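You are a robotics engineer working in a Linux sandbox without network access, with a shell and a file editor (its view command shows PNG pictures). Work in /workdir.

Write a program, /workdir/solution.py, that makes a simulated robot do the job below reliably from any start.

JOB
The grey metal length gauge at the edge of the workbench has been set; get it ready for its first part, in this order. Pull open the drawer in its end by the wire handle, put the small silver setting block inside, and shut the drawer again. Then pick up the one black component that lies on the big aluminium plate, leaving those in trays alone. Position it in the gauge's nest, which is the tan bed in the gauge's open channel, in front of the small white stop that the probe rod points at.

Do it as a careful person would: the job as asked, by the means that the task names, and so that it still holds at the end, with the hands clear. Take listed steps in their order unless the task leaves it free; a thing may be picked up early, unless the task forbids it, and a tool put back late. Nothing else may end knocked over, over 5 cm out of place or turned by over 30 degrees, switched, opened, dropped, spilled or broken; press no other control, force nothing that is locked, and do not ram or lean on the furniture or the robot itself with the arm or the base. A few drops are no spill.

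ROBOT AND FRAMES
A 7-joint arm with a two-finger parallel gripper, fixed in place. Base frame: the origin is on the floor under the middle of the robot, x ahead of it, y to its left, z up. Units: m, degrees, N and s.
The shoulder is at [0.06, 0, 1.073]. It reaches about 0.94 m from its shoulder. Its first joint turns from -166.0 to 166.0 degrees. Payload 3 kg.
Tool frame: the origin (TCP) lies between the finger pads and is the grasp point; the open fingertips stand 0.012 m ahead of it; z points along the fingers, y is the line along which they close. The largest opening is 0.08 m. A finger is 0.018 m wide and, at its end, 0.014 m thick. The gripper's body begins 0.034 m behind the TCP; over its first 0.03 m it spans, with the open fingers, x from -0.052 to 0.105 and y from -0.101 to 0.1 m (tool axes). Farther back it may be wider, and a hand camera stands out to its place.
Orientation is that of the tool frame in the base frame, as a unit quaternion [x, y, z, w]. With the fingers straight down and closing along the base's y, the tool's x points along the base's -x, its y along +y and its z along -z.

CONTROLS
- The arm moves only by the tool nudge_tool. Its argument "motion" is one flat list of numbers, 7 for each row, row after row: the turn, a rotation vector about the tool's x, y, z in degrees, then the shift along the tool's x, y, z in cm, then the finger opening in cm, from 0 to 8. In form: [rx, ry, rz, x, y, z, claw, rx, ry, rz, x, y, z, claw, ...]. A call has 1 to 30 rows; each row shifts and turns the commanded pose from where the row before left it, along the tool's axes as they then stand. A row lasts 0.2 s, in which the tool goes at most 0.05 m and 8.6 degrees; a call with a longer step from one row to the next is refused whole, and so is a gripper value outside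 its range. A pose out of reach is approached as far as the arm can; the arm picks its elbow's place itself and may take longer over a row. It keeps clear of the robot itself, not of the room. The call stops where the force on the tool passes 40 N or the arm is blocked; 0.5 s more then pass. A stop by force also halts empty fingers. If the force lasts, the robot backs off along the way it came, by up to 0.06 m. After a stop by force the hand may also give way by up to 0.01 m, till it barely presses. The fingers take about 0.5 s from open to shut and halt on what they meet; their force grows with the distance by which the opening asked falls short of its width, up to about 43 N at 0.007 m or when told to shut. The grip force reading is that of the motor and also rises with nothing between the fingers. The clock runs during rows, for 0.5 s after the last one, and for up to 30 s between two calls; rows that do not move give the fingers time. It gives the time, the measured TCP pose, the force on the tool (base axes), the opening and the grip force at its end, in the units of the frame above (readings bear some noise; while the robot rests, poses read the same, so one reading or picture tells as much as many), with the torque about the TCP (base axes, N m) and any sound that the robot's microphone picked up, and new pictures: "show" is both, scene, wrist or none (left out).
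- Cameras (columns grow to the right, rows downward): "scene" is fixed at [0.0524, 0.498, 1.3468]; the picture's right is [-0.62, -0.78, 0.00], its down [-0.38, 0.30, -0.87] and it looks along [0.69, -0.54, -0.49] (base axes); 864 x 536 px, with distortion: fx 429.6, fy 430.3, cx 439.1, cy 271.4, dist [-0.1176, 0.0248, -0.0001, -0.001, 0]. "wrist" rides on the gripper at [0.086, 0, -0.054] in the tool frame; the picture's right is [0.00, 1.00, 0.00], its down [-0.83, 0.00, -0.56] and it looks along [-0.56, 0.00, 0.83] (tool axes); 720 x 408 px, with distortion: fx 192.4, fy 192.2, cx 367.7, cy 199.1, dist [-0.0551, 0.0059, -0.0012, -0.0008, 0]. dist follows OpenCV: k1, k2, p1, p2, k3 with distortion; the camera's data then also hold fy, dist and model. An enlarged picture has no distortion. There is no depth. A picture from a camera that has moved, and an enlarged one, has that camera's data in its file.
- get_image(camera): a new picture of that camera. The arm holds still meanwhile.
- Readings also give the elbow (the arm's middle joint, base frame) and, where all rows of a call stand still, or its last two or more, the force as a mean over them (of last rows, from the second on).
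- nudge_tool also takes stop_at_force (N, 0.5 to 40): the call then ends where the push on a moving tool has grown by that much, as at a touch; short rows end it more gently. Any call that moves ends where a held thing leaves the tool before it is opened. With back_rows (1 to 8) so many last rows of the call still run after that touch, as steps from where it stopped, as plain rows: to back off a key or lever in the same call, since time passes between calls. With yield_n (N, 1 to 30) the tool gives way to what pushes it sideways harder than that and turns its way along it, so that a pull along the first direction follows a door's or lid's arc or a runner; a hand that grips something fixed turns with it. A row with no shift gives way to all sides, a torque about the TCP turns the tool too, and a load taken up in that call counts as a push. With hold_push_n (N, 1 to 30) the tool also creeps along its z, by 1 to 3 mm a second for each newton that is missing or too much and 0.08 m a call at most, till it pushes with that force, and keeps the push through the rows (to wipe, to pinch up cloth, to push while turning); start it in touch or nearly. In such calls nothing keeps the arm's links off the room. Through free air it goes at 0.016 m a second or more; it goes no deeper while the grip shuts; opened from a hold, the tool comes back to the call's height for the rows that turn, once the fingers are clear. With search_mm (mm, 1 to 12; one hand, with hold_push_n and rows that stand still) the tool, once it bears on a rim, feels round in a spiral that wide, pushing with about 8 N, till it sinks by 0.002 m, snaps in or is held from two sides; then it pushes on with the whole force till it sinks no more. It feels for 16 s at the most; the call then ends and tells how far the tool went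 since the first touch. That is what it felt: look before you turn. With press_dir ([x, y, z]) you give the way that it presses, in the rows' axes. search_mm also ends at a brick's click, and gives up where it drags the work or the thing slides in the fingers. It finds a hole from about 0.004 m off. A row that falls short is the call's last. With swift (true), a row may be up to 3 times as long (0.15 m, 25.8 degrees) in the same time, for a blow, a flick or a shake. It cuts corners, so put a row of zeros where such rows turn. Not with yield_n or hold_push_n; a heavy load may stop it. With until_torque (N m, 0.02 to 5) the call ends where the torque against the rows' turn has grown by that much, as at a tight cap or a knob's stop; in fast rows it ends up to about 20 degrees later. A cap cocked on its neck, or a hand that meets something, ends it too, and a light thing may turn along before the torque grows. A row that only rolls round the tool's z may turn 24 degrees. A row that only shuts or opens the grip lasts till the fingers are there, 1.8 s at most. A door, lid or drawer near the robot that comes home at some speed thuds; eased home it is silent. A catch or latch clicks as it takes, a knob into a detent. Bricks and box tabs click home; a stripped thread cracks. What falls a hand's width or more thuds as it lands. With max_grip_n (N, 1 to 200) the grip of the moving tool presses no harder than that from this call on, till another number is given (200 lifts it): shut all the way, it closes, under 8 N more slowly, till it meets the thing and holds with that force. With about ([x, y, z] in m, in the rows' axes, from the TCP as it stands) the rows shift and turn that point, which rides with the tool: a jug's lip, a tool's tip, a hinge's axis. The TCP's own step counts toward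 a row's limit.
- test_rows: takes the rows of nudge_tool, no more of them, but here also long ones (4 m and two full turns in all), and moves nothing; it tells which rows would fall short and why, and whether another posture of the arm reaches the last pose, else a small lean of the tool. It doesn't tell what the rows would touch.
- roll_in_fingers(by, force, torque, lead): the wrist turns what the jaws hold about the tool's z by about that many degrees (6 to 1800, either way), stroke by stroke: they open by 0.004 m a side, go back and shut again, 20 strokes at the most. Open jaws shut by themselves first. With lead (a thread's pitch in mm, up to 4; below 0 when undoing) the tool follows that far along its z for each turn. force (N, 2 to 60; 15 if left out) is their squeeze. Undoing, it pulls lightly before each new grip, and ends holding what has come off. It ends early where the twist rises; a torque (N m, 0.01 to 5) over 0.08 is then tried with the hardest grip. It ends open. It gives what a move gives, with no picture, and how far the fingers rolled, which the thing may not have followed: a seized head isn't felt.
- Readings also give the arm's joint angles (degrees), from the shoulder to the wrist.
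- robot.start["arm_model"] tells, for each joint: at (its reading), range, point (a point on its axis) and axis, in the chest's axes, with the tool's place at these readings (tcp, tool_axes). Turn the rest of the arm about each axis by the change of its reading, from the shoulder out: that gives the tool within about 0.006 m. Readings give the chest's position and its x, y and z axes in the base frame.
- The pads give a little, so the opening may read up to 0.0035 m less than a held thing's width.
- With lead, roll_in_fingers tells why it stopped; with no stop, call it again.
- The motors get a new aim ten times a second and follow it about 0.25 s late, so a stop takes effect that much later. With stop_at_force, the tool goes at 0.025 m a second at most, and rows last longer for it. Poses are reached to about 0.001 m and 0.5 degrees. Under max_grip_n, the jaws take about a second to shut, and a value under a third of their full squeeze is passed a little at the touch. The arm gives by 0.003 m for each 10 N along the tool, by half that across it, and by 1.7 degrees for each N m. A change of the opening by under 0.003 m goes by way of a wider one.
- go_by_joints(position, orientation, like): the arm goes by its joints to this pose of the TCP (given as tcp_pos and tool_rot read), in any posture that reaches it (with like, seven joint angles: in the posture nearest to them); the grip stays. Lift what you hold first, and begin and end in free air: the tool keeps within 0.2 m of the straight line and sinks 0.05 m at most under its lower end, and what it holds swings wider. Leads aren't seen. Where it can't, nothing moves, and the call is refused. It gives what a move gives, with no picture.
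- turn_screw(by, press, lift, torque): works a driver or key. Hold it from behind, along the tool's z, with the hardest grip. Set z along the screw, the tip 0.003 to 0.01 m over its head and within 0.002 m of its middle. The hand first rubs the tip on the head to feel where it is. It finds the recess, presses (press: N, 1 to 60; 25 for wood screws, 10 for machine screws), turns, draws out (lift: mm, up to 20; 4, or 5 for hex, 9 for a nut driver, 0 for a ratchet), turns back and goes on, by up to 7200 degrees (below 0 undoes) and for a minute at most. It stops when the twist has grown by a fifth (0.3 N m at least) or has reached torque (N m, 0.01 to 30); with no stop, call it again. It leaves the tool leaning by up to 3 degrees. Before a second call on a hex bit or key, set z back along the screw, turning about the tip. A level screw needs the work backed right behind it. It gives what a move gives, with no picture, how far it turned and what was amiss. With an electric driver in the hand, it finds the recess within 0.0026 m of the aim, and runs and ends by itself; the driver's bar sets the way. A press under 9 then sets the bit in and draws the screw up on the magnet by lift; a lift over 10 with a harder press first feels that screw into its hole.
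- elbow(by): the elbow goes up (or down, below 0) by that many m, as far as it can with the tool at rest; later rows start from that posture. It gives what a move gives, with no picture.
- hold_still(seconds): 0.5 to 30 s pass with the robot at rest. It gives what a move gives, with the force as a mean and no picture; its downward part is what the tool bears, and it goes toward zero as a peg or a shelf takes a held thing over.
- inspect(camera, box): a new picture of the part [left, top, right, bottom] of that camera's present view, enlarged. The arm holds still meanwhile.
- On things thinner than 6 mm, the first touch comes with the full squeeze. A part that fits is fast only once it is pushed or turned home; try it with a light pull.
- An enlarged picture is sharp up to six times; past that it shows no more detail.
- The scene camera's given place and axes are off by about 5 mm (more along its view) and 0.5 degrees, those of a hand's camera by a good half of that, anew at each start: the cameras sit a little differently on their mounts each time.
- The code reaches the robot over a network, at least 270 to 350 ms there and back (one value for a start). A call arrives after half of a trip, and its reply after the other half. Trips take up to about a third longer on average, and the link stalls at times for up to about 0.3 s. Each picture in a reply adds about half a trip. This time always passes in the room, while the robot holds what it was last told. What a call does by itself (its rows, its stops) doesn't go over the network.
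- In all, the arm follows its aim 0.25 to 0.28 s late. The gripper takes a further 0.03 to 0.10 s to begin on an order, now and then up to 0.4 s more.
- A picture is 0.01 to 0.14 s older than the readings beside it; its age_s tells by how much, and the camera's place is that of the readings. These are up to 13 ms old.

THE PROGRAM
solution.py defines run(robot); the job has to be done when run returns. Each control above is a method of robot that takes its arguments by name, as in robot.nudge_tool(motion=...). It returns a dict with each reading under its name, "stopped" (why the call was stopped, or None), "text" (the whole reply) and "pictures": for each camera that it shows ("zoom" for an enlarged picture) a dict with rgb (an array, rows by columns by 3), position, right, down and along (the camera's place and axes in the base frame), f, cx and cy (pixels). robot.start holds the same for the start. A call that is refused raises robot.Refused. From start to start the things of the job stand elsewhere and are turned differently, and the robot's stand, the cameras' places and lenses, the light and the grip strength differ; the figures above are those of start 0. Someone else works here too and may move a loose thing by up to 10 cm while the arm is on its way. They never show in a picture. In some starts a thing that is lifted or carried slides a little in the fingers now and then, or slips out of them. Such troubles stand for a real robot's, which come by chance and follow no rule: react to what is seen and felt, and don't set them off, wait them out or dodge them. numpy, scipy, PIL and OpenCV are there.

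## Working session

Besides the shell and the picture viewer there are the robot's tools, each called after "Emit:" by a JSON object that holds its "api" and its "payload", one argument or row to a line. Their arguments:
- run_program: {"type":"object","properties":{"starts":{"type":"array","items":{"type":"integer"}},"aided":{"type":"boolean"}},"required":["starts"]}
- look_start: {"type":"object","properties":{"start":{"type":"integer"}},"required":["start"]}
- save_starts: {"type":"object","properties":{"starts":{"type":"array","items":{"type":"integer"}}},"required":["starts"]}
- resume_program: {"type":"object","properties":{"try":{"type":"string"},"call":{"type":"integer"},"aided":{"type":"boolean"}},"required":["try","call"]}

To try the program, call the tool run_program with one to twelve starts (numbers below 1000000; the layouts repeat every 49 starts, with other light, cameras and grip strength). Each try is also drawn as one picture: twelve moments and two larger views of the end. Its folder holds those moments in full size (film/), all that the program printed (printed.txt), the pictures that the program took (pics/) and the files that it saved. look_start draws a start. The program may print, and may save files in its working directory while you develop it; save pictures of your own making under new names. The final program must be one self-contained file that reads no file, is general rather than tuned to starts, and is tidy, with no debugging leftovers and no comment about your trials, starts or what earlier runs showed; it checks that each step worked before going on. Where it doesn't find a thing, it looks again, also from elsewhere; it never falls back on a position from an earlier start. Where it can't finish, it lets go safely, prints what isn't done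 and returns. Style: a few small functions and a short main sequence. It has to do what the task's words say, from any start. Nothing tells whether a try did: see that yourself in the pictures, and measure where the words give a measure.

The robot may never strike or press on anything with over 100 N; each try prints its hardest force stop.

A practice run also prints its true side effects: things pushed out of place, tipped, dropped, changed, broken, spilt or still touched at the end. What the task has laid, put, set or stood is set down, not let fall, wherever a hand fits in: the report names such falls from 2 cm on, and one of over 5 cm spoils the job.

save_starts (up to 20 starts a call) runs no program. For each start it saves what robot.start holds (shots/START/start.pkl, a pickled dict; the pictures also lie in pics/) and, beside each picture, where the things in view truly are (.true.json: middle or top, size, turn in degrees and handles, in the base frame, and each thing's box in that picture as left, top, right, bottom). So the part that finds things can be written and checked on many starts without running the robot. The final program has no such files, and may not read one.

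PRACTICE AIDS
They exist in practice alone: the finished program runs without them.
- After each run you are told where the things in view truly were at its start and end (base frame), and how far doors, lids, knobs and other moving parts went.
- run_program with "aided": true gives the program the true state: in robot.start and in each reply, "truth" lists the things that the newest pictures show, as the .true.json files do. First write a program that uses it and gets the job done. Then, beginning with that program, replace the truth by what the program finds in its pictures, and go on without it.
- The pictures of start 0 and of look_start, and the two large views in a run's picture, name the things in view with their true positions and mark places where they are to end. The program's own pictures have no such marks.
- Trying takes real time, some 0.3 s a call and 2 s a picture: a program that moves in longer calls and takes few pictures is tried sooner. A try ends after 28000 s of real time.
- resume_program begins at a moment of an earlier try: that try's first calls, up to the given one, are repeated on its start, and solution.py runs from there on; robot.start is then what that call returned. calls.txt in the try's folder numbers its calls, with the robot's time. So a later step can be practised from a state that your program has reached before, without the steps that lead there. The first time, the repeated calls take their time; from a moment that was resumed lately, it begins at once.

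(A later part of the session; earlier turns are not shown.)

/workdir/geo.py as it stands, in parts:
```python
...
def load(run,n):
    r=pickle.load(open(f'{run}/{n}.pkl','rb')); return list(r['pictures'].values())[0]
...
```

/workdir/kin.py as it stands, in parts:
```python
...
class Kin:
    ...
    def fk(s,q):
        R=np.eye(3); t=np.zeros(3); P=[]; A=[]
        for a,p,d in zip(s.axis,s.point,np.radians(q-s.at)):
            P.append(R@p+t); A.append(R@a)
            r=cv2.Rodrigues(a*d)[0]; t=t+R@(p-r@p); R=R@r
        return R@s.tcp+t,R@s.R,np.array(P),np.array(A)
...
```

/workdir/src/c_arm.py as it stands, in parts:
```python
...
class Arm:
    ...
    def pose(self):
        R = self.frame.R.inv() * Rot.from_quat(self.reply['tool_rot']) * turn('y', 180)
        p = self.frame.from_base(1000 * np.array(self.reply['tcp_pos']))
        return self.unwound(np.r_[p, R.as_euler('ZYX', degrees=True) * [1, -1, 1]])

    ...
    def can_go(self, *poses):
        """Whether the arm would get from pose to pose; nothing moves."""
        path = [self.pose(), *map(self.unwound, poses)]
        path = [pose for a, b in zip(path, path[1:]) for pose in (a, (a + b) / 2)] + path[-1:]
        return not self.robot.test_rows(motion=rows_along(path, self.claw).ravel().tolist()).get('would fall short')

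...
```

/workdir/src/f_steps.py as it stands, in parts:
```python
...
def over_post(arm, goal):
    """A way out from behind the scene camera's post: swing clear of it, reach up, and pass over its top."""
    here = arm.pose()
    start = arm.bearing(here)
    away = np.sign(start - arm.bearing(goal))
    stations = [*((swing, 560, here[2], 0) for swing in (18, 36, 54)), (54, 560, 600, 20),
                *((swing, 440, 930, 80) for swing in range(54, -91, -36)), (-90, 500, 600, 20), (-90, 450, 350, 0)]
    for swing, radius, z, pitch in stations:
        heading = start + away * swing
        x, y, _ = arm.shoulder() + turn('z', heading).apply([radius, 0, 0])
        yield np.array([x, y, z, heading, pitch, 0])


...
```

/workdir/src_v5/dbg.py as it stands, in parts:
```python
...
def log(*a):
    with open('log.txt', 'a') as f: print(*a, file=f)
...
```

Emit:
{"api": "run_program", "payload": {
  "starts": [6055,10269,10509,10895]
}}

```text
start 6055: the program ran to its end; ended at 50 s after 22 calls; force stops 0; side effects: none; picture: runs/061_start6055/film.png
truly, at the start (base frame, m): gauge drawer middle [0.131, 0.504, 0.79], slid to 0.0 (shut 0.0, open 0.15); setting block middle [0.164, 0.494, 0.837], turned 61.0 degrees; finished component middle [0.355, 0.785, 0.868], turned -148.0 degrees; gauge nest top [0.155, 0.7, 0.832], turned 90.0 degrees
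truly, at the end (base frame, m): gauge drawer middle [0.131, 0.504, 0.79], slid to 0.0 (shut 0.0, open 0.15); setting block middle [0.164, 0.494, 0.837], turned 61.0 degrees; finished component middle [0.355, 0.785, 0.868], turned -148.0 degrees; gauge nest top [0.155, 0.7, 0.832], turned 90.0 degrees; steel rod middle [0.135, 0.621, 0.836], turned 90.0 degrees; finished component middle [0.246, 0.535, 0.824], turned 90.0 degrees; finished component middle [0.246, 0.535, 0.807], turned 90.0 degrees; finished component middle [0.246, 0.568, 0.807], turned 91.0 degrees; finished component middle [0.289, 0.535, 0.824], turned 91.0 degrees; finished component middle [0.288, 0.502, 0.824], turned 89.0 degrees; finished component middle [0.289, 0.568, 0.824], turned 89.0 degrees; finished component middle [0.289, 0.601, 0.824], turned 90.0 degrees; finished component middle [0.332, 0.535, 0.824], turned 88.0 degrees; finished component middle [0.331, 0.502, 0.824], turned 91.0 degrees; thin air tube middle [0.046, 0.702, 0.821]; finished component middle [0.288, 0.634, 0.807], turned 89.0 degrees
truly, parts that move: gauge drawer slides from 0 (shut) to 150 (open) mm: 0 at the start, 0 to 0 on the way, 0 at the end; reset button slides from 0 (shut) to 4 (open) mm: -0 at the start, -0 to -0 on the way, -0 at the end; gauge button slides from 0 (shut) to 4 (open) mm: -0 at the start, -0 to -0 on the way, -0 at the end; nip button slides from 0 (shut) to 4 (open) mm: -0 at the start, -0 to -0 on the way, -0 at the end; bench power switch turns from 0 (shut) to 90 (open) degrees: 90 at the start, 90 to 90 on the way, 90 at the end; second left bristle tips slides from 0 (shut) to 28 (open) mm: -0 at the start, -0 to -0 on the way, -0 at the end; first left bristle tips slides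 from 0 (shut) to 28 (open) mm: -0 at the start, -0 to -0 on the way, -0 at the end; first far bristle tips slides from 0 (shut) to 28 (open) mm: -0 at the start, -0 to -0 on the way, -0 at the end
found [ 54.   1.  28. 129.  -1.  50.  83.] [0.076, 0.0872, 1.3887]

start 10269: the program ran to its end; ended at 49 s after 22 calls; force stops 0; side effects: none; picture: runs/061_start10269/film.png
truly, at the start (base frame, m): gauge drawer middle [0.131, 0.504, 0.79], slid to 0.0 (shut 0.0, open 0.15); setting block middle [0.164, 0.494, 0.837], turned 61.0 degrees; finished component middle [0.355, 0.785, 0.868], turned -148.0 degrees; gauge nest top [0.155, 0.7, 0.832], turned 90.0 degrees
truly, at the end (base frame, m): gauge drawer middle [0.131, 0.504, 0.79], slid to 0.0 (shut 0.0, open 0.15); setting block middle [0.164, 0.494, 0.837], turned 61.0 degrees; finished component middle [0.355, 0.785, 0.868], turned -148.0 degrees; gauge nest top [0.155, 0.7, 0.832], turned 90.0 degrees; steel rod middle [0.135, 0.621, 0.836], turned 90.0 degrees; finished component middle [0.246, 0.535, 0.824], turned 90.0 degrees; finished component middle [0.246, 0.535, 0.807], turned 90.0 degrees; finished component middle [0.246, 0.568, 0.807], turned 91.0 degrees; finished component middle [0.288, 0.502, 0.824], turned 89.0 degrees; finished component middle [0.289, 0.535, 0.824], turned 91.0 degrees; finished component middle [0.289, 0.568, 0.824], turned 89.0 degrees; finished component middle [0.289, 0.601, 0.824], turned 90.0 degrees; thin air tube middle [0.046, 0.702, 0.821]; finished component middle [0.331, 0.502, 0.824], turned 91.0 degrees; finished component middle [0.332, 0.535, 0.824], turned 88.0 degrees; finished component middle [0.288, 0.634, 0.807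], turned 89.0 degrees
truly, parts that move: gauge drawer slides from 0 (shut) to 150 (open) mm: 0 at the start, 0 to 0 on the way, 0 at the end; gauge button slides from 0 (shut) to 4 (open) mm: -0 at the start, -0 to -0 on the way, -0 at the end; reset button slides from 0 (shut) to 4 (open) mm: -0 at the start, -0 to -0 on the way, -0 at the end; nip button slides from 0 (shut) to 4 (open) mm: -0 at the start, -0 to -0 on the way, -0 at the end; bench power switch turns from 0 (shut) to 90 (open) degrees: 90 at the start, 90 to 90 on the way, 90 at the end; second left bristle tips slides from 0 (shut) to 28 (open) mm: -0 at the start, -0 to -0 on the way, -0 at the end; first left bristle tips slides from 0 (shut) to 28 (open) mm: -0 at the start, -0 to -0 on the way, -0 at the end; first far bristle tips slides from 0 (shut) to 28 (open) mm: -0 at the start, -0 to -0 on the way, -0 at the end
found [ 49.   1.  34. 129.  -1.  50.  84.] [0.0716, 0.085, 1.3875]

start 10509: the program ran to its end; ended at 49 s after 22 calls; force stops 0; side effects: none; picture: runs/061_start10509/film.png
truly, at the start (base frame, m): gauge drawer middle [0.131, 0.504, 0.79], slid to 0.0 (shut 0.0, open 0.15); setting block middle [0.164, 0.551, 0.837], turned -170.0 degrees; finished component middle [0.366, 0.775, 0.868], turned -73.0 degrees; gauge nest top [0.155, 0.7, 0.832], turned 90.0 degrees
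truly, at the end (base frame, m): gauge drawer middle [0.131, 0.504, 0.79], slid to 0.0 (shut 0.0, open 0.15); setting block middle [0.164, 0.551, 0.837], turned -170.0 degrees; finished component middle [0.366, 0.775, 0.868], turned -73.0 degrees; gauge nest top [0.155, 0.7, 0.832], turned 90.0 degrees; steel rod middle [0.135, 0.621, 0.836], turned 90.0 degrees; finished component middle [0.245, 0.535, 0.824], turned 90.0 degrees; finished component middle [0.245, 0.535, 0.807], turned 90.0 degrees; finished component middle [0.245, 0.568, 0.807], turned 91.0 degrees; finished component middle [0.288, 0.535, 0.824], turned 91.0 degrees; finished component middle [0.288, 0.502, 0.824], turned 89.0 degrees; finished component middle [0.288, 0.568, 0.824], turned 89.0 degrees; finished component middle [0.289, 0.601, 0.824], turned 90.0 degrees; thin air tube middle [0.045, 0.702, 0.821]; finished component middle [0.331, 0.535, 0.824], turned 88.0 degrees; finished component middle [0.331, 0.502, 0.824], turned 91.0 degrees; finished component middle [0.288, 0.634, 0.807], turned 89.0 degrees
truly, parts that move: gauge drawer slides from 0 (shut) to 150 (open) mm: 0 at the start, 0 to 0 on the way, 0 at the end; gauge button slides from 0 (shut) to 4 (open) mm: -0 at the start, -0 to -0 on the way, -0 at the end; reset button slides from 0 (shut) to 4 (open) mm: -0 at the start, -0 to -0 on the way, -0 at the end; nip button slides from 0 (shut) to 4 (open) mm: -0 at the start, -0 to -0 on the way, -0 at the end; bench power switch turns from 0 (shut) to 90 (open) degrees: 90 at the start, 90 to 90 on the way, 90 at the end; second left bristle tips slides from 0 (shut) to 28 (open) mm: -0 at the start, -0 to -0 on the way, -0 at the end; first left bristle tips slides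 from 0 (shut) to 28 (open) mm: -0 at the start, -0 to -0 on the way, -0 at the end; first far bristle tips slides from 0 (shut) to 28 (open) mm: -0 at the start, -0 to -0 on the way, -0 at the end
found [ 48.   1.  34. 129.  -1.  50.  83.] [0.0749, 0.0903, 1.3903]

start 10895: the program ran to its end; ended at 49 s after 22 calls; force stops 0; side effects: none; picture: runs/061_start10895/film.png
truly, at the start (base frame, m): gauge drawer middle [0.161, 0.52, 0.79], slid to 0.0 (shut 0.0, open 0.15); setting block middle [0.124, 0.583, 0.837], turned 175.0 degrees; finished component middle [0.205, 0.849, 0.868], turned 113.0 degrees; gauge nest top [0.039, 0.675, 0.832], turned 135.0 degrees; thin air tube middle [-0.04, 0.599, 0.821]
truly, at the end (base frame, m): gauge drawer middle [0.161, 0.52, 0.79], slid to 0.0 (shut 0.0, open 0.15); setting block middle [0.124, 0.583, 0.837], turned 175.0 degrees; finished component middle [0.205, 0.849, 0.868], turned 113.0 degrees; gauge nest top [0.039, 0.675, 0.832], turned 135.0 degrees; steel rod middle [0.081, 0.606, 0.836], turned 135.0 degrees; finished component middle [0.22, 0.623, 0.824], turned 135.0 degrees; finished component middle [0.22, 0.622, 0.807], turned 135.0 degrees; finished component middle [0.196, 0.646, 0.807], turned 136.0 degrees; finished component middle [0.25, 0.653, 0.824], turned 136.0 degrees; finished component middle [0.273, 0.63, 0.824], turned 134.0 degrees; finished component middle [0.227, 0.676, 0.824], turned 134.0 degrees; finished component middle [0.204, 0.7, 0.824], turned 135.0 degrees; finished component middle [0.281, 0.683, 0.824], turned 133.0 degrees; finished component middle [0.304, 0.66, 0.824], turned 136.0 degrees; thin air tube middle [-0.04, 0.599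, 0.821]; finished component middle [0.18, 0.723, 0.807], turned 134.0 degrees
truly, parts that move: gauge drawer slides from 0 (shut) to 150 (open) mm: 0 at the start, 0 to 0 on the way, 0 at the end; bench power switch turns from 0 (shut) to 90 (open) degrees: 90 at the start, 90 to 90 on the way, 90 at the end; nip button slides from 0 (shut) to 4 (open) mm: -0 at the start, -0 to -0 on the way, -0 at the end; gauge button slides from 0 (shut) to 4 (open) mm: -0 at the start, -0 to -0 on the way, -0 at the end; reset button slides from 0 (shut) to 4 (open) mm: -0 at the start, -0 to -0 on the way, -0 at the end
found [ 56.   4.  25. 126.  -2.  50.  37.] [0.0848, 0.0979, 1.3852]
```

```bash
cd /workdir && cat > t_pole.py <<'E'
import pickle,re,sys,numpy as np
from kin import Kin
for s in (6055,10269,10509):
    k=Kin(pickle.load(open(f'shots/{s}/start.pkl','rb'))); m=[]
    for l in [l for l in open(f'runs/{sys.argv[1]}_start{s}/log.txt') if 'nudge' in l][:13]:
        q=np.array(re.findall(r'\[([^\]]*)\]',l)[-1].split(),float); x,R,P,A=k.fk(q)
        fore=P[4]-A[4]*.384
        m.append(min(np.hypot(*(p[:2]-[.234,-.125])) for p in (P[2],P[3],fore)))
    print(s,np.round(m,2))
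E
d=$(ls -d runs/*_start6055 | tail -1); n=${d:5:3}; python3 t_pole.py $n; grep -v miss $d/log.txt | head -14 | cut -c1-140
```

```text
6055 [0.27 0.24 0.2  0.19 0.14 0.19 0.22 0.23 0.22 0.21 0.21 0.22 0.21]
10269 [0.29 0.26 0.22 0.21 0.16 0.2  0.23 0.24 0.23 0.22 0.22 0.22 0.21]
10509 [0.29 0.26 0.22 0.21 0.16 0.21 0.24 0.24 0.23 0.22 0.23 0.22 0.21]
  [3] nudge t6 [-342.5  525.5  240.9] [51.  -0.3 -0.1] F [ 0.1  0.2 -0.7] w79.9/0 [ 41 -24  92 114  26  68 -19]  
  [4] nudge t8 [-492.3  614.8  238.7] [68.6  0.1 -0.3] F [-0.7  0.   0.3] w79.9/0 [ 59 -25  92 114  27  67 -19]  
  [5] nudge t10 [-668.7  650.2  243.2] [86.6  0.5  0. ] F [-0.1  1.2  0.5] w79.9/0 [ 79 -25  90 115  27  67 -19]  
  [6] nudge t13 [-665.2  654.9  601.3] [86.8 19.8  0.1] F [-0.2 -0.2 -0.5] w79.9/0 [ 80 -16  79  70  20  93 -11]  
  [7] nudge t16 [-672.8  530.9  928. ] [85.6 80.   1.2] F [-0.6  1.1 -1.2] w79.9/0 [104 -28  34  65  52  61 -20]  
  [8] nudge t18 [-418.1  432.2  929.5] [50.3 80.1  0.7] F [ 0.4 -1.1  0.1] w79.9/0 [ 84 -23  30  66  37  56 -16]  
  [9] nudge t21 [-273.8  202.9  933.9] [14.6 79.8 -0.2] F [ 0.1 -0.2 -0.9] w79.9/0 [ 66 -19  22  64  23  54 -10]  
  [10] nudge t24 [-288.9  -68.   927.7] [-20.9  80.1  -0.2] F [0.5 0.  0.1] w79.9/0 [ 53 -19   9  68  10  50  -5]  
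  [11] nudge t26 [-459.9 -279.7  929.2] [-58.9  80.1   1.6] F [ 0.8 -0.8 -0.6] w79.9/0 [ 35 -18  -1  68  -1  50   1]  
  [12] nudge t29 [-427.6 -327.1  595.1] [-57.3  20.1  -0.1] F [-1.  -0.4  1. ] w79.9/0 [ 35 -14  -2  87  -1  87   1]  
  [13] nudge t32 [-454.3 -285.2  354.2] [-57.2  -0.5  -0.1] F [-0.1 -0.4  0.4] w79.9/0 [ 36 -20  -3 123  -1  78   1]  
  [14] nudge t35 [-183.1   25.8  229.8] [-45.    0.4  -0. ] F [0.2 0.  0.2] w79.9/0 [ 53  -5  29 125   3  59  36]  
  [15] pic 1 find_gauge
  [16] elbow t37 [-183.5   29.4  230.2] [-45.    0.4   0.2] F [ 1.1  0.8 -0.7] w79.9/0 [ 53  -5  29 125   3  59  36]  
```

```bash
cd /workdir && python3 - <<'E'
p='/workdir/src/f_steps.py'; s=open(p).read()
s=s.replace('''    """A way out from behind the scene camera's post: swing clear of it, reach up, and pass over its top."""
''','''    """A way out from behind the scene camera's post: swing clear of it, and pass over its top with the arm
    upright, so that the elbow stays close in."""
''')
open(p,'w').write(s)
p='/workdir/src/c_arm.py'; s=open(p).read()
s=s.replace('''        path = [self.pose(), *map(self.unwound, poses)]
        path = [pose for a, b in zip(path, path[1:]) for pose in (a, (a + b) / 2)] + path[-1:]
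''','''        ends = [self.pose(), *map(self.unwound, poses)]
        path = ends[:1] + [pose for a, b in zip(ends, ends[1:]) for pose in ((a + b) / 2, b)]
''')
open(p,'w').write(s)
E
./mk.sh && cp solution.py final_d.py && md5sum solution.py && awk 'length>120' solution.py; diff final_c.py final_d.py; python3 -m pyflakes solution.py 2>&1 | head; grep -n "print(" solution.py; wc -l solution.py
```

```text
d8e41dbe5e1e2726d5c90fb7485c1dd2  solution.py
148a149,154
> def rows_along(path, claw):
>     """The rows that take the tool from each pose of a path to the next."""
>     return np.array([np.r_[(tool(a).inv() * tool(b)).as_rotvec(degrees=True), tool(a).inv().apply((b - a)[:3]) / 10,
>                            claw / 10] for a, b in zip(path, path[1:])])
> 
> 
193,194c199
<         rows = [np.r_[(tool(a).inv() * tool(b)).as_rotvec(degrees=True), tool(a).inv().apply((b - a)[:3]) / 10,
<                       self.claw / 10] for a, b in zip(path, path[1:])]
---
>         rows = rows_along(path, self.claw)
196c201
<             self.reply = self.robot.nudge_tool(motion=np.concatenate(rows[i:i + 30]).tolist(), **options)
---
>             self.reply = self.robot.nudge_tool(motion=rows[i:i + 30].ravel().tolist(), **options)
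203a209,214
>     def can_go(self, *poses):
>         """Whether the arm would get from pose to pose; nothing moves."""
>         ends = [self.pose(), *map(self.unwound, poses)]
>         path = ends[:1] + [pose for a, b in zip(ends, ends[1:]) for pose in ((a + b) / 2, b)]
>         return not self.robot.test_rows(motion=rows_along(path, self.claw).ravel().tolist()).get('would fall short')
> 
526a538,559
> def over_post(arm, goal):
>     """A way out from behind the scene camera's post: swing clear of it, and pass over its top with the arm
>     upright, so that the elbow stays close in."""
>     here = arm.pose()
>     start = arm.bearing(here)
>     away = np.sign(start - arm.bearing(goal))
>     stations = [*((swing, 560, here[2], 0) for swing in (18, 36, 54)), (54, 560, 600, 20),
>                 *((swing, 440, 930, 80) for swing in range(54, -91, -36)), (-90, 500, 600, 20), (-90, 450, 350, 0)]
>     for swing, radius, z, pitch in stations:
>         heading = start + away * swing
>         x, y, _ = arm.shoulder() + turn('z', heading).apply([radius, 0, 0])
>         yield np.array([x, y, z, heading, pitch, 0])
> 
> 
> def set_out(arm, goal):
>     """Go to a pose from wherever the hand hangs: straight if the robot's own body allows, else by a detour."""
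>     detour = list(over_post(arm, goal))
>     if not arm.can_go(goal) and arm.can_go(*detour, goal):
>         arm.travel(*detour)
>     arm.go(goal)
> 
> 
530c563
<     for bearing in (0, 0, -45, 45, 90, -90):
---
>     for bearing in (0, 0, 45, 90, 0, -45, -90, 0):
533c566
<             arm.go(raised(over_cover(-45), 230))
---
>             set_out(arm, raised(over_cover(-45), 230))
536c569
<             arm.go([450, 0, 350, 0, 0, 0])
---
>             set_out(arm, np.array([450, 0, 350, 0, 0, 0]))
python3.13: No module named pyflakes
739:        print(f'Not done: {"; ".join(left)}. Reason: {trouble}.')
740 solution.py
```

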